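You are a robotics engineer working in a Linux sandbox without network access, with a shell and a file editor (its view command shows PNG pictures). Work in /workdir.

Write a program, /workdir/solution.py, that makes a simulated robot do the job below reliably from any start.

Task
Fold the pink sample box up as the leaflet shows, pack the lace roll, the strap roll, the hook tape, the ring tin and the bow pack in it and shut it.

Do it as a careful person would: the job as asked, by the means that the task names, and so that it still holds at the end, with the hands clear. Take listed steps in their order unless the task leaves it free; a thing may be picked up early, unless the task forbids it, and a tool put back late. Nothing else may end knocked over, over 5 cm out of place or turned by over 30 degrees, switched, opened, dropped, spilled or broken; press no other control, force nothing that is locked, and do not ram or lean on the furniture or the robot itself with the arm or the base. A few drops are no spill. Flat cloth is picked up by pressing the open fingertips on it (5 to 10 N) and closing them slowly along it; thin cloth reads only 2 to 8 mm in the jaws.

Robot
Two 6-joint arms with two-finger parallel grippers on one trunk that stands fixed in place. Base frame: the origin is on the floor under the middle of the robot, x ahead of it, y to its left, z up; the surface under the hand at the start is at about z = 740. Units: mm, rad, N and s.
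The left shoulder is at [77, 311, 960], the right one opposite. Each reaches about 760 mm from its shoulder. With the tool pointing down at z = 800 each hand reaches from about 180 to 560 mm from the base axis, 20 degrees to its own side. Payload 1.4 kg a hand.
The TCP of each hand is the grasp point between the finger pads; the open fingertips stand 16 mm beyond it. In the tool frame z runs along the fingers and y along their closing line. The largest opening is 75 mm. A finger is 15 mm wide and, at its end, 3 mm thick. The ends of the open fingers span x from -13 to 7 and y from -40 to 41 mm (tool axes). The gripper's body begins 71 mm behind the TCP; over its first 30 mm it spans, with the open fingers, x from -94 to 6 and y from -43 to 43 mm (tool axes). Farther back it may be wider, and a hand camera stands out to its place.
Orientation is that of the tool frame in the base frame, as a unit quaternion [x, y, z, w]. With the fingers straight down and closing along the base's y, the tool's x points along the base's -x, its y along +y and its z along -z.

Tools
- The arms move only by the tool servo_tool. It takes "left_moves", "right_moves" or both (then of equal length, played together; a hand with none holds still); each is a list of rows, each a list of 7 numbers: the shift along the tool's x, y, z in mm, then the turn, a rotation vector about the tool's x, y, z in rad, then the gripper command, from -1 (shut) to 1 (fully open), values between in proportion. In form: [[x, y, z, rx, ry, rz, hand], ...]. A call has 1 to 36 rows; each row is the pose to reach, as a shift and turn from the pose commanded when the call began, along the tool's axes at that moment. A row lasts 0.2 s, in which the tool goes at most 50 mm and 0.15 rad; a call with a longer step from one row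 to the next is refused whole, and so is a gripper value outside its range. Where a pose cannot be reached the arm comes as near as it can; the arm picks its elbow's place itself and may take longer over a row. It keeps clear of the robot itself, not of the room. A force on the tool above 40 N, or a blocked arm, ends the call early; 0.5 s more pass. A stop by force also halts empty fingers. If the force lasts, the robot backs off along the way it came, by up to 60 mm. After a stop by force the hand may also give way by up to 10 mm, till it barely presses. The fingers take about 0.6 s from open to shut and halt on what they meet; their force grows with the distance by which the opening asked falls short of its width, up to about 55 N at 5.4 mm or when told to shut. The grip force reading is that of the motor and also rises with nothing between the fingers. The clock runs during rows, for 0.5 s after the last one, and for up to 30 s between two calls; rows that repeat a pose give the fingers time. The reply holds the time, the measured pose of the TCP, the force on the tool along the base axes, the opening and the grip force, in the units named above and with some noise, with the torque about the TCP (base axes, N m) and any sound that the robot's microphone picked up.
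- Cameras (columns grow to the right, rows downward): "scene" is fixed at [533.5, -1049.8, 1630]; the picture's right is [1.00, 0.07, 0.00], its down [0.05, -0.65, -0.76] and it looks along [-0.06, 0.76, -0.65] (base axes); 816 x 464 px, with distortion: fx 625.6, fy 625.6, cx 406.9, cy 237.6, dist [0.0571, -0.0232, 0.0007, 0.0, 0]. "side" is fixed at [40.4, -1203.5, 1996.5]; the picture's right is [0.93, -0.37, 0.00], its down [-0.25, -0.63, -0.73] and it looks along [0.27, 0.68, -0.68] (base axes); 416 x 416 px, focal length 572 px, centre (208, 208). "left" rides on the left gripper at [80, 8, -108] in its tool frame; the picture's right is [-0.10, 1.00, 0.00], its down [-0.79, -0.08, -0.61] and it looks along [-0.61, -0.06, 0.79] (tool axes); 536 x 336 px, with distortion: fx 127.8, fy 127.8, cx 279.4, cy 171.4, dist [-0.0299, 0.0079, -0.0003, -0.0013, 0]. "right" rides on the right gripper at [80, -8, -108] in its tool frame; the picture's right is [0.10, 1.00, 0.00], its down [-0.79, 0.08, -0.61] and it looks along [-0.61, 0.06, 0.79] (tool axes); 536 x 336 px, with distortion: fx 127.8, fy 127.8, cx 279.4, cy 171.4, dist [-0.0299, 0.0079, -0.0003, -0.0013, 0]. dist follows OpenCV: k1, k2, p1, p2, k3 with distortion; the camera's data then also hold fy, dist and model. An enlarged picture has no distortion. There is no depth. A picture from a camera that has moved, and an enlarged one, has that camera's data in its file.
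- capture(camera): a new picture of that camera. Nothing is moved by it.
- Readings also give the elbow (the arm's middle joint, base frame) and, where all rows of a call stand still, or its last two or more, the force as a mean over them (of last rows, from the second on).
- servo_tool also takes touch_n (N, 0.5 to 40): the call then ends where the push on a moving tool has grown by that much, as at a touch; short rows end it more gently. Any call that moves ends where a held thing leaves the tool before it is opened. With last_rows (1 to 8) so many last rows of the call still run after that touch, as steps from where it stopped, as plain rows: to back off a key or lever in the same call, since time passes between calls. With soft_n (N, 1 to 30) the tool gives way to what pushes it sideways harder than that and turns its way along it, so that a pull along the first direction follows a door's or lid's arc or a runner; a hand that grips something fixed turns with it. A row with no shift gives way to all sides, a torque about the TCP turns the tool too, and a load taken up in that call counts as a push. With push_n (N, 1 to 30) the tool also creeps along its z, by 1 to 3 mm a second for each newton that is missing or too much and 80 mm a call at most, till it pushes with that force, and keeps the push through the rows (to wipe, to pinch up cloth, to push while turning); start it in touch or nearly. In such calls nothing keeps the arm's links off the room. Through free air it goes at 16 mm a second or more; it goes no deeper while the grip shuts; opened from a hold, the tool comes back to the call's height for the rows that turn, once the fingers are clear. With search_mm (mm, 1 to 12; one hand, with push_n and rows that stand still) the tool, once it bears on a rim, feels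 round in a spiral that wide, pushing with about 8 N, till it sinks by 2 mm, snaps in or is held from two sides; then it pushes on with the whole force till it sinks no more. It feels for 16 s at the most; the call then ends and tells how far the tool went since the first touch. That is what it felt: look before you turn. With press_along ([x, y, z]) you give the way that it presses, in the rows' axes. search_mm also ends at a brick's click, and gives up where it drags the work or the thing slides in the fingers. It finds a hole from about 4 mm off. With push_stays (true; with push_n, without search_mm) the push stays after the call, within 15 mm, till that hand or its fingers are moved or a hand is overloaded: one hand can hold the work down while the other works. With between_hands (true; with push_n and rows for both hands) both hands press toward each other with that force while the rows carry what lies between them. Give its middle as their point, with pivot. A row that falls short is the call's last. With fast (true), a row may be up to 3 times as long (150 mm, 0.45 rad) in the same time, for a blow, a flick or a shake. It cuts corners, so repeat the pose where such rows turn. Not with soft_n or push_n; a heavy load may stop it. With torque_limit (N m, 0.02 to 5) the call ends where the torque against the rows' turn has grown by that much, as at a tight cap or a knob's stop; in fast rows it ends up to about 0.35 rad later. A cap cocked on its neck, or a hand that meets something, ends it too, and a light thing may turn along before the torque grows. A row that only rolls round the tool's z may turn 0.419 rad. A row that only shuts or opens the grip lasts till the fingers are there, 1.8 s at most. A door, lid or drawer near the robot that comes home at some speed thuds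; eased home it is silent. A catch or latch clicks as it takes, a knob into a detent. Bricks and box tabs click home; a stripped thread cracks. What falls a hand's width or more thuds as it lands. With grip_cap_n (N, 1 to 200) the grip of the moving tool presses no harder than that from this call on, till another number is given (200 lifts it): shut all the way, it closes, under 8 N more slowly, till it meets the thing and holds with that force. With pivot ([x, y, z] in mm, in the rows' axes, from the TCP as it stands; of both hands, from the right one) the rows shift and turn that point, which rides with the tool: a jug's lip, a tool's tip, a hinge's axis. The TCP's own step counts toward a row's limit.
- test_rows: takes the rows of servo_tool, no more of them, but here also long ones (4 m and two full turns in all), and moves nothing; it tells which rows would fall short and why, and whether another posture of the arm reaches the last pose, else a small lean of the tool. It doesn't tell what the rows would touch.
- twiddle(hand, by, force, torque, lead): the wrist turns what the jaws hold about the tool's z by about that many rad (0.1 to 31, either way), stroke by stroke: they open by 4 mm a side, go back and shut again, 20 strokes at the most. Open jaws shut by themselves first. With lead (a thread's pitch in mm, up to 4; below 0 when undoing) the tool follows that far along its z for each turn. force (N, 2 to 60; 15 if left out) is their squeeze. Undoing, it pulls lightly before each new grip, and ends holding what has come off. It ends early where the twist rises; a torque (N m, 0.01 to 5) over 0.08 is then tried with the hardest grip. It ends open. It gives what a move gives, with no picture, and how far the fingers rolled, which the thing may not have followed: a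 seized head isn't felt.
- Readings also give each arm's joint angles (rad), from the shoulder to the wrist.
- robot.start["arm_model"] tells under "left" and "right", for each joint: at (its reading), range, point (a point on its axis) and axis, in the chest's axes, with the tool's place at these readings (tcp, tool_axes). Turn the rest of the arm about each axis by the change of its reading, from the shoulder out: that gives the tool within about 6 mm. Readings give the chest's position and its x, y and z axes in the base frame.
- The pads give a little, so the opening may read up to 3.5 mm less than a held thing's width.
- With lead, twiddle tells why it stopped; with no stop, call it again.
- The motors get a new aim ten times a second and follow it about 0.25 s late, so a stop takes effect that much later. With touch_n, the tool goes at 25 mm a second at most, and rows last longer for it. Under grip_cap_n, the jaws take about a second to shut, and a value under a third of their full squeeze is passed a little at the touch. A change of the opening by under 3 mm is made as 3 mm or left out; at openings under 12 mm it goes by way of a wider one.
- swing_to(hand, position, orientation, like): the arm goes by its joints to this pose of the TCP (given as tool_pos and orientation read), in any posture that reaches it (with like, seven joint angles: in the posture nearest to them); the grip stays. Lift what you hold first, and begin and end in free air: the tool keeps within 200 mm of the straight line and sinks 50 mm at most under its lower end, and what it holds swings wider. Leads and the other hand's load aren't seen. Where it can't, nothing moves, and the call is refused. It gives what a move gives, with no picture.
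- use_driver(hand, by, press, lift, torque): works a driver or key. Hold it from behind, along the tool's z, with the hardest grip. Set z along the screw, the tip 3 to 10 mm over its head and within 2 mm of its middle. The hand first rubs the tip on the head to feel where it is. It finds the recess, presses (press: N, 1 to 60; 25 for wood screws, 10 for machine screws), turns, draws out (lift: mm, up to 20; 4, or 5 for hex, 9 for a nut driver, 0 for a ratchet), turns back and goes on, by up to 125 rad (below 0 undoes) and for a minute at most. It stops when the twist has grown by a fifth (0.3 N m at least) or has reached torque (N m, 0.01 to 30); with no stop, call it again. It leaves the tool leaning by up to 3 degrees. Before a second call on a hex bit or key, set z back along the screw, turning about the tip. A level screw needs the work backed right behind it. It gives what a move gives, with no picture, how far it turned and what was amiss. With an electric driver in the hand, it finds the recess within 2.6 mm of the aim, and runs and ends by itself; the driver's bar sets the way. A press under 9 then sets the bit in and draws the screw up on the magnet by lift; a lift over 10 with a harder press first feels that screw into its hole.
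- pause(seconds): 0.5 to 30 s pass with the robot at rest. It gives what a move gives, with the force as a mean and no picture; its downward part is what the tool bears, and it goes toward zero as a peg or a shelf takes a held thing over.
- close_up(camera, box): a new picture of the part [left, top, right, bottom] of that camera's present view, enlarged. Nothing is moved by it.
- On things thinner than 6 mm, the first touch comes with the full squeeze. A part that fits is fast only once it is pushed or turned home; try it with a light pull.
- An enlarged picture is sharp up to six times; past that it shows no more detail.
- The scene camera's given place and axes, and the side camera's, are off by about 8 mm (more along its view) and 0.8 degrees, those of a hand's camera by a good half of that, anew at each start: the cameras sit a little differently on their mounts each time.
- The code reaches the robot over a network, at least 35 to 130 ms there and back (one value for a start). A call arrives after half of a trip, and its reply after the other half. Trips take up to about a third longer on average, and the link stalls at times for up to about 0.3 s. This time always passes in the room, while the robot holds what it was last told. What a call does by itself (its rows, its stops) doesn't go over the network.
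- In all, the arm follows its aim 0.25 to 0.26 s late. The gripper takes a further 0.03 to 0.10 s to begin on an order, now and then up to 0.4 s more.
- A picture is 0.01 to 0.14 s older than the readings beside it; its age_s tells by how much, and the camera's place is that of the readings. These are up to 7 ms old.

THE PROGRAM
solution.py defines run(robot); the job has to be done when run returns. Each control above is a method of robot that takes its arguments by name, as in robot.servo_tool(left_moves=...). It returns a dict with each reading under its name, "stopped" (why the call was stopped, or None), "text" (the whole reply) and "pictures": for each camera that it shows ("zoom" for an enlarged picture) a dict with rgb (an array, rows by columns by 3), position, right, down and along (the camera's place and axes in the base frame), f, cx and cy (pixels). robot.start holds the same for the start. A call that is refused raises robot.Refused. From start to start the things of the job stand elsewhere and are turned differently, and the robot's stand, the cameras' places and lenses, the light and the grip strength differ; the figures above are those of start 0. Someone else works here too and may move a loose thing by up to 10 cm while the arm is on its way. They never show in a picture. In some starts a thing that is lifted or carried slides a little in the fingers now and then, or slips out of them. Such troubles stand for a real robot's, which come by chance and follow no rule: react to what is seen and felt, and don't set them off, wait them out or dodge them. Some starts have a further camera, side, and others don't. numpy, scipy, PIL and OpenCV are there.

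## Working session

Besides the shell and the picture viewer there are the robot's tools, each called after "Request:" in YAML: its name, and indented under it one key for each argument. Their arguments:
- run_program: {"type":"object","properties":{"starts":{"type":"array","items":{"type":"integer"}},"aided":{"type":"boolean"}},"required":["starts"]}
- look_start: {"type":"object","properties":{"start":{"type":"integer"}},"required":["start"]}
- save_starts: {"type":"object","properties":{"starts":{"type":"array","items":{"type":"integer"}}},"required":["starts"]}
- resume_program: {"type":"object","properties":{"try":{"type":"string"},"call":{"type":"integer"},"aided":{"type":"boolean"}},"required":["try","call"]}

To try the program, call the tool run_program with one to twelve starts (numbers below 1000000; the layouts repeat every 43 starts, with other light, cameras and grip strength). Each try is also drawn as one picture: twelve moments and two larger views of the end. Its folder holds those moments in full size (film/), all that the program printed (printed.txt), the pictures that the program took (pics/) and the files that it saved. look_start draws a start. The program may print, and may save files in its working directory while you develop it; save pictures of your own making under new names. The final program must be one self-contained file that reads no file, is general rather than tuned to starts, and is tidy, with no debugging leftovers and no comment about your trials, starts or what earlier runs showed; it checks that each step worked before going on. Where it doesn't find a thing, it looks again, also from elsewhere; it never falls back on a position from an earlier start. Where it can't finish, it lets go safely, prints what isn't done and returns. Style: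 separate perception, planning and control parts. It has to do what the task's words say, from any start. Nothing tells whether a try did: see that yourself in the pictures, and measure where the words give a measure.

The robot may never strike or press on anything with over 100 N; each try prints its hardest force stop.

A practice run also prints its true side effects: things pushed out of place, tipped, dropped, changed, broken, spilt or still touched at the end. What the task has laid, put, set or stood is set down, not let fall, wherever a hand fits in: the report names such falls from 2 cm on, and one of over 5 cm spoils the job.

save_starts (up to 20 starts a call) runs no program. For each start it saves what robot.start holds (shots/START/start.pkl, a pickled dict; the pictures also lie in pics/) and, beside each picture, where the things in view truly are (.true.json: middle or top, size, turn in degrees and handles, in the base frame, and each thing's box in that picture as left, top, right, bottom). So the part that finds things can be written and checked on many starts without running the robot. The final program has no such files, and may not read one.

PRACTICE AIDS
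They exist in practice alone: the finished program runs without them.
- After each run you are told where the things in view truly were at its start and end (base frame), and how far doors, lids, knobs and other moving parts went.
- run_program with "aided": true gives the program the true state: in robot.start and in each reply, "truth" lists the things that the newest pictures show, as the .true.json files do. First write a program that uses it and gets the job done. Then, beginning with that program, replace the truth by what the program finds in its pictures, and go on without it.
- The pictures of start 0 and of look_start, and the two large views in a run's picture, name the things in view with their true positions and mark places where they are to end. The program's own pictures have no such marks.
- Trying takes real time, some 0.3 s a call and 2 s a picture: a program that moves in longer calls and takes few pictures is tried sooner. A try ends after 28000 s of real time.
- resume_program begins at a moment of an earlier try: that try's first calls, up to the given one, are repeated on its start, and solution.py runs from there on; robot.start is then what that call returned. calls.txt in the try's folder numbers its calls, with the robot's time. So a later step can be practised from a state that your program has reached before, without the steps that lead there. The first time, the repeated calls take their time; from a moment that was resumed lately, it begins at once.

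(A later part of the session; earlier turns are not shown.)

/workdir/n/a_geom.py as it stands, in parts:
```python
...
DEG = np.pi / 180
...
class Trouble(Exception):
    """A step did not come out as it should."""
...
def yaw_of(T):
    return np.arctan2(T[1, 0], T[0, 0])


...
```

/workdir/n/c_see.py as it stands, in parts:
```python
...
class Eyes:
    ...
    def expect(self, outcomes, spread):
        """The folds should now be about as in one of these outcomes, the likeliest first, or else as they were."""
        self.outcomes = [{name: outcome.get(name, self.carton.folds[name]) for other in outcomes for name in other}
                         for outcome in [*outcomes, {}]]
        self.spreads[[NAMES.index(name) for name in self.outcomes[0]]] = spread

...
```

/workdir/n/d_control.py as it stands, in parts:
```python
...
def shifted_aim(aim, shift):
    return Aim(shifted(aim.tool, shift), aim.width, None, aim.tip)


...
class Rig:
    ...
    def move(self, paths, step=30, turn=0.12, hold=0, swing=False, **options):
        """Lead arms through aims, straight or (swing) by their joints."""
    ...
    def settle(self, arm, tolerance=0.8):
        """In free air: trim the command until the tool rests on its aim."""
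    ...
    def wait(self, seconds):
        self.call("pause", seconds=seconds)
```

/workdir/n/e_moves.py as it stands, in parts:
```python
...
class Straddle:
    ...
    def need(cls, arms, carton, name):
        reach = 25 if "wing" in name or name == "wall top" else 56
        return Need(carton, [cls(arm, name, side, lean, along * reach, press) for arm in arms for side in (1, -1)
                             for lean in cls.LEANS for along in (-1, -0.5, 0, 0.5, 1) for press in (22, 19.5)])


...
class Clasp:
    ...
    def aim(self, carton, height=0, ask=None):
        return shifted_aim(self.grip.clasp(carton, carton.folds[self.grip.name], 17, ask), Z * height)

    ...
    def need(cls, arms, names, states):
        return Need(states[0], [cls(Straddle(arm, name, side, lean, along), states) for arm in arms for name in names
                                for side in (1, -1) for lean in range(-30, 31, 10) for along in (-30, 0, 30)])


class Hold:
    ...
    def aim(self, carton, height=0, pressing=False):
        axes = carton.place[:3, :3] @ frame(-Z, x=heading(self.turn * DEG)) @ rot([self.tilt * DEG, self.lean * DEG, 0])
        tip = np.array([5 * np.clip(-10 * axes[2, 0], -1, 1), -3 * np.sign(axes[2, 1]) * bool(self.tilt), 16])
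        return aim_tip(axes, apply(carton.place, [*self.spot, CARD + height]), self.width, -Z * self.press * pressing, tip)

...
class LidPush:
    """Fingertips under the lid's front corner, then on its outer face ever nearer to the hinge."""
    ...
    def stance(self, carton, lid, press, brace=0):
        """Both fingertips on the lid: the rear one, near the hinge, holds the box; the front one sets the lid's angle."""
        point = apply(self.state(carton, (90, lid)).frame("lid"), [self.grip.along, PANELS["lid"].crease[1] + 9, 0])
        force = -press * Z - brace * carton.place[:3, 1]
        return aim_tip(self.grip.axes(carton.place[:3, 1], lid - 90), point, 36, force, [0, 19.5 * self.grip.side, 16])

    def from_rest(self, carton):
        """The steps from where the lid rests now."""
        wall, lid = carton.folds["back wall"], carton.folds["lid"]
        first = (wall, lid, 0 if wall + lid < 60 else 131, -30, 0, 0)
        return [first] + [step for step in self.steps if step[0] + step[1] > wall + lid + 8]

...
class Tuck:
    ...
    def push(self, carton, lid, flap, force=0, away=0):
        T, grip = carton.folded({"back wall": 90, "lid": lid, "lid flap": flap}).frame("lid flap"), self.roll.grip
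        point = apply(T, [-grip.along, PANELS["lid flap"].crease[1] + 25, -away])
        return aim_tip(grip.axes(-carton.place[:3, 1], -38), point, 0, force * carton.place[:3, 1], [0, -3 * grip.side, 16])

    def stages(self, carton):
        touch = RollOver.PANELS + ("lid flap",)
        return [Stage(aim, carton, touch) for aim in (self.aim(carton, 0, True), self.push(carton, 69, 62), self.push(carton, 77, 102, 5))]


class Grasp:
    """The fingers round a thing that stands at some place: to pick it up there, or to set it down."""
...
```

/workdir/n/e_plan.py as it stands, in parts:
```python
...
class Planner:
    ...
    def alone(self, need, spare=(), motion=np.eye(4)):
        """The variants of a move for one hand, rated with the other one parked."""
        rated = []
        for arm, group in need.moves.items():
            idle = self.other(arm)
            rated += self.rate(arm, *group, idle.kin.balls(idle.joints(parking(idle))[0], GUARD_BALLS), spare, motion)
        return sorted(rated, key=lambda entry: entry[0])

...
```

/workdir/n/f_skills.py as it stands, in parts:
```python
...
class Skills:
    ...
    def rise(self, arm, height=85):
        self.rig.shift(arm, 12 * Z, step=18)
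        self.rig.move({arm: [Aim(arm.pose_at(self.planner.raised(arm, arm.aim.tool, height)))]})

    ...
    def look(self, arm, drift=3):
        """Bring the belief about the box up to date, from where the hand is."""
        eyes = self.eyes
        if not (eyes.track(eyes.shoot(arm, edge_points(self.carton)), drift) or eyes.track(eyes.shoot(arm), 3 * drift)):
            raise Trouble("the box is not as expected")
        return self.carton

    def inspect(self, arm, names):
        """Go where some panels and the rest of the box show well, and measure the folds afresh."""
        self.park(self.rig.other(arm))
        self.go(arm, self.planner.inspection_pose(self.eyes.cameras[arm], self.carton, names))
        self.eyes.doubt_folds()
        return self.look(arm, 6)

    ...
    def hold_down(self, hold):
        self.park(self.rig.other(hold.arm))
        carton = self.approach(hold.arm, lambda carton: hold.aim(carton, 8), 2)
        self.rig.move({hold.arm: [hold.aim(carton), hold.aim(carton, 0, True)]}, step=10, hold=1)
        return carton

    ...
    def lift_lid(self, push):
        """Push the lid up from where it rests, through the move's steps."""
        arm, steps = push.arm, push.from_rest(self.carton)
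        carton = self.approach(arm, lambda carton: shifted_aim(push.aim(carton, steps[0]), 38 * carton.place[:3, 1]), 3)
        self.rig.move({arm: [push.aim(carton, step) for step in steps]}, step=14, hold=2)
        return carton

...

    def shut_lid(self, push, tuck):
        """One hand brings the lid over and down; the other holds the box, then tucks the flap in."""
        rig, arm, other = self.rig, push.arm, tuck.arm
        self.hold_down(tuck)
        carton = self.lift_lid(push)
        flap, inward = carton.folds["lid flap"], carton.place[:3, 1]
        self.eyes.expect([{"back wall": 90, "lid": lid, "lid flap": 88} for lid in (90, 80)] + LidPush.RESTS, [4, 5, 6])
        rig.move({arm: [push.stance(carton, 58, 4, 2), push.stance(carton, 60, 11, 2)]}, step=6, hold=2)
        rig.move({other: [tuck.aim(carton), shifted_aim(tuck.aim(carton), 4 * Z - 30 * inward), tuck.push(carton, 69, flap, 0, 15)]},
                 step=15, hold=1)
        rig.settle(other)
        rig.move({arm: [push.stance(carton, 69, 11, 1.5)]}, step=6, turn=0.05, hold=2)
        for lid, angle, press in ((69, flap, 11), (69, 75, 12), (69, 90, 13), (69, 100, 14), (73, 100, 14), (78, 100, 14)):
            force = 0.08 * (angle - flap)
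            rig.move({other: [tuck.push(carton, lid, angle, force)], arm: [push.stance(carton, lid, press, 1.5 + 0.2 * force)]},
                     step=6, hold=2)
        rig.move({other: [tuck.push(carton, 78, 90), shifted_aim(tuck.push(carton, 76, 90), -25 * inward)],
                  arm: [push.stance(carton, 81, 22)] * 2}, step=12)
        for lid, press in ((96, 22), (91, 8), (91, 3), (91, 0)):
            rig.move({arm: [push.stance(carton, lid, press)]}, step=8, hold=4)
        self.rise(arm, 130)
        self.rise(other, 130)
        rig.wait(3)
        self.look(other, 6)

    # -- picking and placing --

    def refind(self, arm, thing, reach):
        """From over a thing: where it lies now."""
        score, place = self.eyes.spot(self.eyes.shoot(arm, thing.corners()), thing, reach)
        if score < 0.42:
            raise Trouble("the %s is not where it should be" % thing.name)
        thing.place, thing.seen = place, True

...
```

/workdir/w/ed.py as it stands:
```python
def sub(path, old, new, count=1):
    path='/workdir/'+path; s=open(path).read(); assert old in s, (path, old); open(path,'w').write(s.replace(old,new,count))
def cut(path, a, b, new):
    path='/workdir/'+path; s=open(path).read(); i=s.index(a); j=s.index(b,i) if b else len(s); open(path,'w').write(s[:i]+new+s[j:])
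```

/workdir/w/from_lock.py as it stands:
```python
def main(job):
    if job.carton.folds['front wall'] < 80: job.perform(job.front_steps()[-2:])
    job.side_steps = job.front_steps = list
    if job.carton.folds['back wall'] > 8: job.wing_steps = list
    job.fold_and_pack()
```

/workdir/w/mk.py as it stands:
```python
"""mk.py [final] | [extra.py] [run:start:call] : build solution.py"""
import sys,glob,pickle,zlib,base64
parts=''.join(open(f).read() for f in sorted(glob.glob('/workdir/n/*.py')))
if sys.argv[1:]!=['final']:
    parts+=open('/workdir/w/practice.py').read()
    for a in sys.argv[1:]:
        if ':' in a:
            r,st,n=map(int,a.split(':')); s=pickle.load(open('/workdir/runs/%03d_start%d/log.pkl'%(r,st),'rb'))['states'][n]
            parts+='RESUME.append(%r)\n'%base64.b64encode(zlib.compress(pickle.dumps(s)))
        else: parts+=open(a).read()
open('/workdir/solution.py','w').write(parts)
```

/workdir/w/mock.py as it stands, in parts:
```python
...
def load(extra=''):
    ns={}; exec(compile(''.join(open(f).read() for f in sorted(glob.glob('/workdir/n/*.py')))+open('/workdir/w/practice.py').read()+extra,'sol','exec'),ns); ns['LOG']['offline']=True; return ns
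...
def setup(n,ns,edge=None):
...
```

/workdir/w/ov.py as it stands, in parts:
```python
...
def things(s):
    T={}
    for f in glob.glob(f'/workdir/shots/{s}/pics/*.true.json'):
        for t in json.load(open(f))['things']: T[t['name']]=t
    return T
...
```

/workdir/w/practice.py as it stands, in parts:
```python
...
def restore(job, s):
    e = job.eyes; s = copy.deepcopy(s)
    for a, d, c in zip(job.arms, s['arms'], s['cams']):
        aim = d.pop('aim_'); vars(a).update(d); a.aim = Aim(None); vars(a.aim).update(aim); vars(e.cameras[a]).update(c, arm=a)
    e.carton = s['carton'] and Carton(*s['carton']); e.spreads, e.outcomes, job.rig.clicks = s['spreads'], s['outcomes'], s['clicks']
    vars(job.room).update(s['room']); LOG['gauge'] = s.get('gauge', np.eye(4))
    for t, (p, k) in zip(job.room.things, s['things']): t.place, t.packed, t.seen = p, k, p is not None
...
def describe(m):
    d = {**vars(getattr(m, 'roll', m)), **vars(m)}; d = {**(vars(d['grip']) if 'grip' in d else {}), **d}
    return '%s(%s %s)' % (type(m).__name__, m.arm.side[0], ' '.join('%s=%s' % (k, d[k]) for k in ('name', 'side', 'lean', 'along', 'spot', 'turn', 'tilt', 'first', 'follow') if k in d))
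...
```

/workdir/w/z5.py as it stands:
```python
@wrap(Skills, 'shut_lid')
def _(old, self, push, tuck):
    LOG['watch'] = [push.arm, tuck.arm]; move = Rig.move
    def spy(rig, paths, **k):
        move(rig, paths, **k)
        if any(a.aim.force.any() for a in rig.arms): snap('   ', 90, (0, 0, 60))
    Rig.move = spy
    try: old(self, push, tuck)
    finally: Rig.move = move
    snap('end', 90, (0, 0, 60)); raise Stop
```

Request:
resume_program:
  try: "071_start8"
  call: 670
  aided: true

```text
start 8: the program ran to its end; ended at 1502 s after 188 calls; force stops 0; side effects: trim box lid is still touched; picture: runs/073_start8/film.png
truly, at the start (base frame, mm): pink sample box middle [437.0, 170.0, 741.0], turned 17.0 degrees; lace roll middle [688.0, 434.0, 752.0], turned 0.0 degrees; pink sample box inside top [436.0, 172.0, 743.0], turned 17.0 degrees; strap roll middle [524.0, 506.0, 749.0], turned -83.0 degrees; hook tape middle [338.0, -212.0, 754.0], turned -118.0 degrees; ring tin middle [365.0, -137.0, 750.0], turned -81.0 degrees; bow pack middle [412.0, -317.0, 751.0], turned -5.0 degrees; pink sample box left back ear middle [288.0, 232.0, 741.0], turned to 0.0 degrees (shut 90.0, open 0.0); pink sample box left side middle [318.0, 133.0, 741.0], turned to 0.0 degrees (shut 90.0, open 0.0); pink sample box back wall middle [406.0, 270.0, 741.0], turned to -0.0 degrees (shut 90.0, open 0.0); pink sample box left front ear middle [350.0, 31.0, 741.0], turned to -0.0 degrees (shut 90.0, open 0.0); pink sample box left lid wing middle [266.0, 333.0, 741.0], turned to 0.0 degrees (shut 90.0, open 0.0); pink sample box lid middle [376.0, 364.0, 741.0], turned to -0.0 degrees (shut 90.0, open 0.0); pink sample box front wall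 middle [468.0, 71.0, 741.0], turned to -0.0 degrees (shut 90.0, open 0.0); pink sample box right back ear middle [524.0, 306.0, 741.0], turned to 0.0 degrees (shut 90.0, open 0.0); pink sample box wall top middle [476.0, 46.0, 741.0], turned to -0.0 degrees (shut 90.0, open 0.0)
truly, at the end (base frame, mm): pink sample box middle [420.0, -9.0, 741.0], turned 38.0 degrees; lace roll middle [487.0, 1.0, 755.0], turned -43.0 degrees; pink sample box inside top [419.0, -8.0, 743.0], turned 38.0 degrees; strap roll middle [358.0, -12.0, 752.0], turned 35.0 degrees; hook tape middle [440.0, 52.0, 757.0], turned 1.0 degrees; ring tin middle [414.0, 0.0, 753.0], turned 18.0 degrees; bow pack middle [396.0, -66.0, 754.0], turned 38.0 degrees; pink sample box lid middle [386.0, 35.0, 845.0], turned to 59.3 degrees (shut 90.0, open 0.0); pink sample box lid flap middle [424.0, -15.0, 909.0], turned to 50.1 degrees (shut 90.0, open 0.0); pink sample box right lid wing middle [472.0, 82.0, 837.0], turned to 88.6 degrees (shut 90.0, open 0.0); pink sample box wall top middle [468.0, -71.0, 787.0], turned to 83.4 degrees (shut 90.0, open 0.0); pink sample box front wall middle [470.0, -74.0, 764.0], turned to 89.4 degrees (shut 90.0, open 0.0); pink sample box inner wall middle [466.0, -68.0, 765.0], turned to 95.6 degrees (shut 90.0, open 0.0); pink sample box right back ear middle [431.0, 101.0, 764.0], turned to 87.6 degrees (shut 90.0, open 0.0); pink sample box back wall middle [364.0, 63.0, 762.0], turned to 66.2 degrees (shut 90.0, open 0.0); pink sample box left lid wing middle [319.0, -38.0, 837.0], turned to 87.9 degrees (shut 90.0, open 0.0)
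truly, parts that move: pink sample box left back ear turns from 90 (shut) to 0 (open) degrees: 0 at the start, 0 to 90.1 on the way, 87.8 at the end; pink sample box left side turns from 90 (shut) to 0 (open) degrees: 0 at the start, 0 to 88.9 on the way, 88.9 at the end; pink sample box back wall turns from 90 (shut) to 0 (open) degrees: -0 at the start, -0 to 90.6 on the way, 66.2 at the end; pink sample box left front ear turns from 90 (shut) to 0 (open) degrees: -0 at the start, -0 to 90.9 on the way, 89.6 at the end; pink sample box left lid wing turns from 90 (shut) to 0 (open) degrees: 0 at the start, 0 to 88 on the way, 87.9 at the end; pink sample box lid turns from 90 (shut) to 0 (open) degrees: -0 at the start, -0.7 to 86.3 on the way, 59.3 at the end; pink sample box front wall turns from 90 (shut) to 0 (open) degrees: -0 at the start, -0 to 90.6 on the way, 89.4 at the end; pink sample box right back ear turns from 90 (shut) to 0 (open) degrees: 0 at the start, 0 to 90.1 on the way, 87.6 at the end
858/1500s FINISHED stop
```

```bash
cd /workdir; cat runs/073_start8/log.txt | cut -c1-200; ls runs/073_start8/pics/*.png | tail -n 22 | xargs -n1 basename | tr '\n' ' '
```

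```text
670/0s == state: standing the back wall up
670/0s >> stand_lid LidPush(l name=back wall side=1 lean=0 along=0) Hold(r lean=0 spot=(20, -20) turn=150 tilt=-25) cost 1.7
673/1196s  see r  0.95/95/0.00 (497 -23 17) fw=88 wt=86 iw=98 bw=15 lf=66 rs=88 rfe=90 rbe=86 rlw=88 ls=89 lfe=92 lbe=87 llw=88 | err [1.6 1.3 0.4] -0.7 fw:-2 wt:+4 iw:+2 lfe:+3 0.1s
679/1206s  see l  0.96/132/0.01 (496 -25 17)  | err [ 0.5 -1.1 -0. ] -0.8 fw:-2 wt:+3 iw:+3 lfe:+3 0.1s
689/1233s  see r  0.95/145/0.01 (499 -31 18) bw=44 lid=5 | err [1.1 2.8 0.2] 0.4 fw:-3 wt:+2 iw:+2 0.7s
689/1233s == state: bow pack(2.6,)
689/1233s >> transfer Grasp(r lean=0 turn=0) Grasp(r lean=0 turn=180) cost 0.0 [ 409. -314.] -> [457. -78.] [-55. -31.]
693/1239s  spot 0.81 bow [0.5 1.2] -1 moved [ 0.8 -0.2]
701/1252s  see r  0.93/79/0.01 (500 -33 17)  | err [1.2 1.1 0. ] 0.2 fw:-2 wt:+2 iw:+2 lfe:+3 0.0s
710/1264s  spot 0.89 bow [1.6 1. ] 0 moved [1.8 0.8]
710/1264s == state: lace roll(2.6,)
710/1264s >> transfer Grasp(l lean=-35 turn=200) Grasp(l lean=-35 turn=120) cost 1.2 [672. 435.] -> [562. -46.] [ 55. -31.]
715/1274s  spot 0.71 lace [-2.7 -4.6] moved [ 1. -1.]
725/1295s  see l  0.62/21/0.04 (498 -31 17)  | err [-0.6  3.4 -2. ] 0.1 fw:-2 wt:+2 iw:+2 rbe:-2 lfe:+4 0.1s
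732/1304s  spot 0.92 lace [0.1 1.9] moved [ 6. -3.]
732/1304s == state: strap roll(2.6,)
732/1304s >> transfer Grasp(l lean=0 turn=100) Grasp(l lean=0 turn=180) cost 0.3 [513. 506.] -> [435. -15.] [-55.  35.]
736/1315s  spot 0.82 strap [5.1 3.4] moved [3. 6.]
745/1336s  see l  0.93/49/0.01 (501 -34 18)  | err [ 2.2  0.3 -0.3] 0.3 fw:-3 wt:+2 iw:+2 rbe:-2 lfe:+3 0.0s
751/1344s  spot 0.75 strap [ 1.3 -1.7] moved [ 4. -0.]
751/1344s == state: hook tape(2.6,)
751/1344s >> transfer Grasp(r lean=-24 turn=100) Grasp(r lean=-24 turn=200) cost 0.9 [ 320. -331.] -> [542.  16.] [55. 35.]
757/1357s  spot 0.94 hook [-0.2  1.8] moved [0. 0.]
765/1371s  see r  0.93/34/0.01 (500 -32 17)  | err [1.3 1.7 0.1] 0.2 fw:-3 wt:+2 iw:+2 0.0s
774/1383s  spot 0.87 hook [1.5 1.4] moved [-1. -0.]
774/1383s == state: ring tin(2.6,)
774/1383s >> transfer Grasp(r lean=-12 turn=80) Grasp(r lean=-12 turn=180) cost 1.2 [ 498. -300.] -> [497. -22.] [ 0. 11.]
778/1390s  spot 0.81 ring [-0.8 -0.4] moved [ 0.5 -0.5]
785/1404s  see r  0.89/78/0.02 (500 -32 18)  | err [ 1.2  1.9 -0.2] 0.3 fw:-3 lfe:+3 0.0s
793/1414s  spot 0.50 ring [3.4 2.9] moved [3.5 0.5]
793/1414s == state: shutting the lid
793/1414s best_place from cost 10.0: (array([410.,   0.]), 40) [] 7s
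793/1414s >> draw Clasp(r name=left side side=1 lean=0 along=0) cost 0.5
795/1426s  see r  0.98/92/0.00 (500 -32 18)  | err [ 1.4  2.4 -0.1] 0.3 lfe:+3 0.1s
804/1440s  see r  0.99/90/0.00 (411 -2 39)  | err [ 0.4  0.9 -0.2] -0.7 lfe:+3 0.1s
804/1440s >> shut_lid LidPush(l name=back wall side=1 lean=24 along=25) Tuck(r name=front wall side=-1 lean=-8 along=30) cost 2.4
806/1445s  see r  0.96/158/0.01 (412 -2 39)  | err [ 0.6  1.6 -0. ] -0.7 lfe:+4 0.1s
810/1450s NOTE ['taken']
811/1450s     l [147. 509. 214.] aim [509. 214.] w75/0 r [-28.   7.  51.] aim [ 5. 48.] w0/44 fw=90 wt=83 iw=96 bw=42 lid=5 lf=66 rs=89 rfe=90 rbe=88 rlw=89 ls=89 lfe=90 lbe=88 llw=88 box=(411, -4, 40
813/1453s     l [ 29. 347. 114.] aim [347. 114.] w35/0 r [-28.   8.  51.] aim [ 5. 48.] w0/45 lfe=91
814/1453s  see l  0.93/28/0.00 (411 -2 39)  | err [-0.3  1.1  0.1] -0.2 fw:-2 0.0s
816/1454s     l [ 25. 329. 125.] aim [329. 125.] w35/0 r [-28.   8.  51.] aim [ 5. 48.] w0/44 
818/1460s     l [ 28. 131.  72.] aim [126.  77.] w35/0 r [-28.   8.  51.] aim [ 5. 48.] w0/44 fw=91 bw=91 lid=57 rbe=90
820/1463s     l [ 28. 164.  52.] aim [157.  52.] w36/1 r [-28.   8.  51.] aim [ 5. 48.] w0/45 fw=90 lid=58
822/1466s     l [ 29. 163.  50.] aim [157.  52.] w36/0 r [-31.  -6.  96.] aim [-7. 95.] w0/45 fw=89 lid=62 lbe=90
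824/1467s     l [ 29. 163.  50.] aim [157.  52.] w36/0 r [-31.  -6.  95.] aim [-7. 95.] w0/44 
826/1468s     l [ 29. 163.  50.] aim [157.  52.] w36/0 r [-30.  -8.  95.] aim [-7. 95.] w0/45 bw=90
828/1470s     l [ 29. 163.  50.] aim [157.  52.] w36/0 r [-30.  -7.  94.] aim [-7. 95.] w0/45 bw=91
830/1471s     l [ 29. 163.  50.] aim [157.  51.] w35/0 r [-30.  -7.  94.] aim [-7. 95.] w0/44 bw=90 lid=72
832/1473s     l [ 29. 163.  50.] aim [157.  51.] w35/0 r [-30.   3.  83.] aim [ 3. 85.] w0/45 
834/1475s     l [ 28. 163.  50.] aim [157.  51.] w35/0 r [-30.   8.  83.] aim [ 6. 82.] w0/44 
836/1476s     l [ 28. 163.  50.] aim [157.  51.] w35/0 r [-30.  10.  81.] aim [12. 79.] w0/45 lf=74
838/1478s     l [ 28. 163.  50.] aim [157.  51.] w35/0 r [-30.  15.  80.] aim [16. 77.] w0/44 lid=74 lf=85
840/1479s     l [ 28. 164.  51.] aim [156.  51.] w35/0 r [-29.  12.  71.] aim [14. 67.] w0/45 bw=89 lid=77
842/1481s     l [ 28. 163.  53.] aim [156.  50.] w35/0 r [-27.   8.  60.] aim [13. 53.] w0/44 bw=91 lid=75 lf=87
844/1483s     l [ 29. 161.  51.] aim [156.  49.] w35/0 r [-31. -17.  60.] aim [-16.  60.] w0/44 bw=90 lid=83 lf=55
846/1486s     l [ 29. 161.  58.] aim [155.  47.] w35/0 r [-31. -17.  60.] aim [-16.  60.] w0/44 bw=91 lid=86 lf=31
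848/1489s     l [ 30. 163.  53.] aim [156.  48.] w35/0 r [-31. -17.  60.] aim [-16.  60.] w0/45 lf=32
850/1491s     l [ 30. 163.  54.] aim [156.  48.] w35/0 r [-31. -16.  60.] aim [-15.  60.] w0/44 lf=39 box=(411, -5, 40)
857/1500s  see r  0.88/108/0.02 (413 -5 38) bw=67 lid=58 lf=53 | err [-0.3  2.6  0.6] -0.5 lid:-2 lf:+3 lfe:+4 0.7s
858/1500s end l [ 26. 143. 131.] aim [141. 130.] w35/0 r [-17. -21. 127.] aim [-20. 126.] w0/45 bw=66 lid=59 lf=50 rbe=88 lfe=90 box=(414, -8, 39)
858/1500s FINISHED stop
858/1500s == state: shutting the lid
877_zoom.png 878_zoom.png 880_zoom.png 882_zoom.png 884_zoom.png 886_zoom.png 888_zoom.png 890_zoom.png 892_zoom.png 894_zoom.png 896_zoom.png 898_zoom.png 900_zoom.png 902_zoom.png 904_zoom.png 906_zoom.png 908_zoom.png 910_zoom.png 912_zoom.png 914_zoom.png 921_zoom.png 922_zoom.png 
```

```bash
cd /workdir; cat > /tmp/e1.py <<'EOF'
import sys; sys.path.insert(0,'/workdir/w')
from ed import *
cut('n/f_skills.py','    def shut_lid(self','    # -- picking and placing','''    def lower_lid(self, push, tuck):
        """One hand brings the lid over while the other holds the box and then gets ready in front of the flap."""
        rig, arm, other = self.rig, push.arm, tuck.arm
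        self.hold_down(tuck)
        carton = self.lift_lid(push)
        flap, inward = carton.folds["lid flap"], carton.place[:3, 1]
        self.eyes.expect([{"back wall": 90, "lid": lid} for lid in (66, 58, 74)], [2, 4])
        rig.move({arm: [push.stance(carton, 58, 4, 2), push.stance(carton, 63, 12, 2)]}, step=6, hold=2)
        rig.move({other: [tuck.aim(carton), shifted_aim(tuck.aim(carton), 4 * Z - 30 * inward), tuck.push(carton, 66, flap, 0, 18)]},
                 step=15, hold=2)
        rig.settle(other)
        seen = self.look(other)
        if seen.folds["back wall"] < 80 or abs(seen.folds["lid"] - 66) > 12:
            raise Trouble("the lid has not come over")
        return carton, seen

    def shut_lid(self, push, tuck):
        """Bend the flap in with a fingertip, lead it down behind the front wall and press the lid home."""
        rig, arm, other = self.rig, push.arm, tuck.arm
        carton, seen = self.lower_lid(push, tuck)
        first, flap = seen.folds["back wall"] + seen.folds["lid"] - 90, seen.folds["lid flap"]
        lag, inward = first - 62, carton.place[:3, 1]
        self.eyes.expect([{"back wall": 90, "lid": lid, "lid flap": 90} for lid in (90, 80)] + LidPush.RESTS, [4, 5, 6])
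        for lid, angle in [(first, flap), (first + 1, (flap + 100) / 2), (max(first, 68), 100), (72, 110), (76, 111), (80, 110)]:
            force = 0.08 * (angle - flap)
            rig.move({other: [tuck.push(seen, lid, angle, force)], arm: [push.stance(carton, lid - lag, 12, 1.5 + 0.2 * force)]},
                     step=6, hold=2)
        rig.move({arm: [push.stance(carton, 85 - lag, 17, 2)]}, step=6, turn=0.05, hold=3)
        rig.move({other: [tuck.push(seen, 80, 95), shifted_aim(tuck.push(seen, 78, 90), -25 * inward)]}, step=12)
        for lid, press in ((96, 22), (91, 8), (91, 3), (91, 0)):
            rig.move({arm: [push.stance(carton, lid, press)]}, step=8, hold=4)
        self.rise(arm, 130)
        self.rise(other, 130)
        rig.wait(3)
        self.inspect(other, ["back wall"])

''')
sub('n/e_moves.py','''        first = (wall, lid, 0 if wall + lid < 60 else 131, -30, 0, 0)
''','''        distance = np.interp(wall + lid, *zip(*[(step[0] + step[1], step[2]) for step in self.RAISE if step[2]]))
        first = (wall, lid, distance * (wall + lid > 60), -30, 0, 0)
''')
sub('n/e_moves.py','''self.push(carton, 69, 62), self.push(carton, 77, 102, 5))''','''self.push(carton, 66, 62), self.push(carton, 78, 108, 4))''')
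sub('w/z5.py',"if any(a.aim.force.any() for a in rig.arms): snap","if push.arm.aim.force.any(): snap")
EOF
python3 /tmp/e1.py; python3 w/mk.py w/snap.py w/from_lock.py w/z5.py 73:8:793; cat > /tmp/t.py <<'EOF'
import sys,pickle; sys.path.insert(0,'/workdir/w'); import mock
ns=mock.load(); globals().update({k:v for k,v in ns.items() if not k.startswith('__')})
m,job=mock.setup(13,ns); S=pickle.load(open('/workdir/w/mocks/13.pkl','rb')); restore(job,S[614]); c=job.carton; P=job.planner
for t in job.room.things: print(t.name,t.place[:2,3],yaw_of(t.place)/DEG)
print(vars(job.room))
t=job.room.things[4]; hands=list(itertools.product(job.arms,Grasp.LEANS))
for cost,g,_,fl in P.alone(Grasp.need(hands,c,t,t.place,(24,14)),[t])[:8]: print(round(cost,1),describe(g),g.width,dict((k,round(v,1)) for k,v in zip(P.FLAWS,fl) if v>0.05))
EOF
OMP_NUM_THREADS=1 python3 /tmp/t.py
```

```text
lace roll [530. 325.] 146.0
strap roll [476. 478.] 160.99999999999997
hook tape [ 400. -465.] 0.0
ring tin [ 310. -465.] 0.0
bow pack [ 603. -146.] -75.99999999999999
{'height': 740.0, 'near_edge': 260, 'ends': (-520, 640), 'leaflet_foot': 660, 'leaflet_span': (-150, 250), 'things': [<Thing object at 0x7f0728d0c830>, <Thing object at 0x7f072912bd90>, <Thing object at 0x7f072912bed0>, <Thing object at 0x7f0729596190>, <Thing object at 0x7f0729597100>]}
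20.1 Grasp(r lean=-35 turn=270) 75 {'card': np.float64(19.1)}
20.4 Grasp(r lean=-35 turn=270) 74.0 {'card': np.float64(19.1)}
30.3 Grasp(r lean=-24 turn=270) 75 {'card': np.float64(29.5)}
30.6 Grasp(r lean=-24 turn=270) 74.0 {'card': np.float64(29.5)}
40.8 Grasp(r lean=-43 turn=270) 75 {'card': np.float64(39.6), 'table': np.float64(0.2)}
41.1 Grasp(r lean=-43 turn=270) 74.0 {'card': np.float64(39.6), 'table': np.float64(0.2)}
68.5 Grasp(r lean=-12 turn=270) 75 {'reach': np.float64(67.9)}
68.8 Grasp(r lean=-12 turn=270) 74.0 {'reach': np.float64(67.9)}
```

Request:
resume_program:
  try: "073_start8"
  call: 793
  aided: true

```text
start 8: the program ran to its end; ended at 1517 s after 66 calls; force stops 0; side effects: trim box flap is still touched; picture: runs/074_start8/film.png
truly, at the start (base frame, mm): pink sample box middle [437.0, 170.0, 741.0], turned 17.0 degrees; lace roll middle [688.0, 434.0, 752.0], turned 0.0 degrees; pink sample box inside top [436.0, 172.0, 743.0], turned 17.0 degrees; strap roll middle [524.0, 506.0, 749.0], turned -83.0 degrees; hook tape middle [338.0, -212.0, 754.0], turned -118.0 degrees; ring tin middle [365.0, -137.0, 750.0], turned -81.0 degrees; bow pack middle [412.0, -317.0, 751.0], turned -5.0 degrees; pink sample box left back ear middle [288.0, 232.0, 741.0], turned to 0.0 degrees (shut 90.0, open 0.0); pink sample box left side middle [318.0, 133.0, 741.0], turned to 0.0 degrees (shut 90.0, open 0.0); pink sample box back wall middle [406.0, 270.0, 741.0], turned to -0.0 degrees (shut 90.0, open 0.0); pink sample box left front ear middle [350.0, 31.0, 741.0], turned to -0.0 degrees (shut 90.0, open 0.0); pink sample box left lid wing middle [266.0, 333.0, 741.0], turned to 0.0 degrees (shut 90.0,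 open 0.0); pink sample box lid middle [376.0, 364.0, 741.0], turned to -0.0 degrees (shut 90.0, open 0.0); pink sample box front wall middle [468.0, 71.0, 741.0], turned to -0.0 degrees (shut 90.0, open 0.0); pink sample box right back ear middle [524.0, 306.0, 741.0], turned to 0.0 degrees (shut 90.0, open 0.0); pink sample box wall top middle [476.0, 46.0, 741.0], turned to -0.0 degrees (shut 90.0, open 0.0)
truly, at the end (base frame, mm): pink sample box middle [437.0, -27.0, 741.0], turned 39.0 degrees; lace roll middle [505.0, -17.0, 755.0], turned -41.0 degrees; pink sample box inside top [436.0, -26.0, 743.0], turned 39.0 degrees; strap roll middle [376.0, -33.0, 752.0], turned 36.0 degrees; hook tape middle [457.0, 34.0, 757.0], turned 2.0 degrees; ring tin middle [432.0, -20.0, 753.0], turned 20.0 degrees; bow pack middle [416.0, -86.0, 754.0], turned 39.0 degrees; pink sample box lid middle [336.0, 97.0, 830.0], turned to 29.4 degrees (shut 90.0, open 0.0); pink sample box lid flap middle [318.0, 120.0, 911.0], turned to 61.7 degrees (shut 90.0, open 0.0); pink sample box left lid wing middle [269.0, 26.0, 841.0], turned to 87.9 degrees (shut 90.0, open 0.0); pink sample box right lid wing middle [421.0, 148.0, 841.0], turned to 88.6 degrees (shut 90.0, open 0.0); pink sample box back wall middle [373.0, 52.0, 753.0], turned to 30.0 degrees (shut 90.0, open 0.0); pink sample box left back ear middle [327.0, -13.0, 764.0], turned to 87.8 degrees (shut 90.0, open 0.0); pink sample box right back ear middle [446.0, 83.0, 764.0], turned to 87.6 degrees (shut 90.0, open 0.0); pink sample box left side middle [357.0, -91.0, 764.0], turned to 88.8 degrees (shut 90.0, open 0.0); pink sample box right side middle [516.0, 37.0, 764.0], turned to 88.8 degrees (shut 90.0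, open 0.0)
truly, parts that move: pink sample box left back ear turns from 90 (shut) to 0 (open) degrees: 0 at the start, 0 to 90.1 on the way, 87.8 at the end; pink sample box left side turns from 90 (shut) to 0 (open) degrees: 0 at the start, 0 to 88.9 on the way, 88.8 at the end; pink sample box back wall turns from 90 (shut) to 0 (open) degrees: -0 at the start, -0 to 90.6 on the way, 30 at the end; pink sample box left front ear turns from 90 (shut) to 0 (open) degrees: -0 at the start, -0 to 90 on the way, 89.6 at the end; pink sample box left lid wing turns from 90 (shut) to 0 (open) degrees: 0 at the start, 0 to 88 on the way, 87.9 at the end; pink sample box lid turns from 90 (shut) to 0 (open) degrees: -0 at the start, -0.7 to 77.3 on the way, 29.4 at the end; pink sample box front wall turns from 90 (shut) to 0 (open) degrees: -0 at the start, -0 to 90.3 on the way, 89.4 at the end; pink sample box right back ear turns from 90 (shut) to 0 (open) degrees: 0 at the start, 0 to 90.1 on the way, 87.6 at the end
859/1514s FINISHED stop
```

```bash
cd /workdir; ls runs | tail -5; wc -l n/*.py; cat runs/074_start8/log.txt | tail -80; ls runs/074_start8 runs/074_start8/pics | head -80
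```

```text
070_start8
071_start8
072_start8
073_start8
074_start8
   121 n/a_geom.py
   276 n/b_model.py
   619 n/c_see.py
   195 n/d_control.py
   393 n/e_moves.py
   287 n/e_plan.py
   414 n/f_skills.py
   267 n/g_job.py
  2572 total
793/0s == state: shutting the lid
793/0s best_place from cost 10.0: (array([410.,   0.]), 40) [] 9s
793/0s >> draw Clasp(r name=left side side=1 lean=0 along=0) cost 0.5
795/1428s  see r  0.96/90/0.00 (500 -32 18) fw=89 wt=84 iw=97 bw=43 lid=5 lf=65 rs=89 rfe=91 rbe=87 rlw=89 ls=89 lfe=93 lbe=88 llw=88 | err [1.7 2.1 0. ] 0.4 lfe:+3 0.1s
804/1442s  see r  0.98/90/0.00 (412 -1 39)  | err [0.3 1.  0.2] -0.5  0.1s
804/1442s >> shut_lid LidPush(l name=back wall side=1 lean=24 along=25) Tuck(r name=front wall side=-1 lean=-8 along=30) cost 2.5
806/1447s  see r  0.96/157/0.00 (412 0 39)  | err [-0.2  1.8  0.1] -0.4 lfe:+4 0.1s
812/1456s  see l  0.93/28/0.01 (411 -1 39)  | err [-0.5  1.3  0.1] -0.1  0.1s
815/1463s NOTE ['taken']
816/1463s     l [ 29. 130.  71.] aim [126.  77.] w35/0 r [-27.   7.  51.] aim [ 5. 48.] w0/44 fw=90 wt=83 iw=96 bw=91 lid=58 lf=66 rs=89 rbe=90 rlw=89 ls=89 lfe=90 lbe=88 llw=88 box=(412, -3, 40)
818/1466s     l [ 29. 164.  54.] aim [157.  52.] w36/0 r [-27.   7.  51.] aim [ 5. 48.] w0/44 lid=59
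820/1469s     l [ 30. 163.  50.] aim [157.  52.] w36/0 r [-31.  -6. 108.] aim [ -6. 106.] w0/45 fw=89 lid=66 lbe=90
822/1471s     l [ 30. 163.  50.] aim [157.  52.] w36/0 r [-32.  -6. 106.] aim [ -6. 106.] w0/44 
824/1472s     l [ 31. 164.  50.] aim [158.  52.] w35/0 r [-32.  -4. 104.] aim [ -6. 106.] w0/45 box=(412, -4, 40)
826/1473s     l [ 31. 164.  50.] aim [158.  52.] w35/0 r [-29.  -4. 106.] aim [ -6. 106.] w0/45 bw=90
827/1473s  see r  0.96/44/0.01 (412 0 39) bw=90 lid=73 | err [0.1 2.8 0.3] -0.4 lid:+8 rbe:-3 lfe:+4 0.1s
829/1476s     l [ 31. 163.  50.] aim [158.  52.] w35/0 r [-27.   1.  75.] aim [ 2. 74.] w0/45 lid=69 lf=73
831/1478s     l [ 31. 163.  50.] aim [158.  52.] w35/0 r [-28.  10.  69.] aim [ 8. 67.] w0/44 lid=66 lf=79
833/1479s     l [ 31. 164.  50.] aim [158.  52.] w35/0 r [-28.  20.  66.] aim [15. 67.] w0/44 lid=65 lf=96
835/1481s     l [ 31. 164.  50.] aim [158.  52.] w35/0 r [-28.  25.  67.] aim [20. 69.] w0/44 lid=64 lf=103
837/1482s     l [ 30. 163.  50.] aim [158.  52.] w35/0 r [-28.  26.  58.] aim [19. 59.] w0/44 lid=67 lf=107
839/1484s     l [ 30. 163.  50.] aim [158.  51.] w35/0 r [-28.  25.  48.] aim [18. 49.] w0/44 lid=72
841/1486s     l [ 30. 162.  52.] aim [157.  50.] w35/0 r [-29.  23.  43.] aim [18. 49.] w0/44 bw=91 lid=73 lf=106
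843/1488s     l [ 31. 168.  51.] aim [177.  50.] w36/1 r [-29.  13.  50.] aim [ 6. 54.] w0/45 wt=84 iw=95 bw=85 lid=77 lf=88 rbe=89 box=(427, -18, 41)
845/1491s     l [ 29. 165.  64.] aim [177.  47.] w35/0 r [-28.  13.  50.] aim [ 6. 54.] w0/45 bw=90 lid=72 lf=94 rbe=90
847/1494s     l [ 31. 170.  60.] aim [177.  48.] w35/0 r [-29.  13.  50.] aim [ 6. 54.] w0/45 bw=85 lid=77 lf=88 rbe=89
849/1496s     l [ 31. 172.  60.] aim [177.  48.] w35/0 r [-28.  13.  51.] aim [ 7. 54.] w0/45 box=(427, -19, 41)
858/1514s  see r  0.99/77/0.11 (429 -24 39) bw=16 lid=48 | err [-1.   0.5  0.8] -0.3 bw:-14 lid:+19 lf:+4 ls:+2 2.1s
859/1514s end l [148. 539. 215.] aim [538. 214.] w75/0 r [ -1. 154. 131.] aim [153. 132.] w75/0 bw=30 lid=29 lf=62 rbe=88 lbe=88 box=(431, -25, 40)
859/1514s FINISHED stop
859/1514s == state: shutting the lid
runs/074_start8:
calls.txt
film
film.png
log.pkl
log.txt
pics
printed.txt
solution.py

runs/074_start8/pics:
858_zoom.json
858_zoom.png
860_zoom.json
860_zoom.png
869_zoom.json
869_zoom.png
871_zoom.json
871_zoom.png
877_zoom.json
877_zoom.png
881_scene.json
881_scene.png
882_zoom.json
882_zoom.png
884_zoom.json
884_zoom.png
886_zoom.json
886_zoom.png
888_zoom.json
888_zoom.png
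890_zoom.json
890_zoom.png
892_zoom.json
892_zoom.png
893_zoom.json
893_zoom.png
895_zoom.json
895_zoom.png
897_zoom.json
897_zoom.png
899_zoom.json
899_zoom.png
901_zoom.json
901_zoom.png
903_zoom.json
903_zoom.png
905_zoom.json
905_zoom.png
907_zoom.json
907_zoom.png
909_zoom.json
909_zoom.png
911_zoom.json
911_zoom.png
913_zoom.json
913_zoom.png
915_zoom.json
915_zoom.png
924_zoom.json
924_zoom.png
925_zoom.json
925_zoom.png
```

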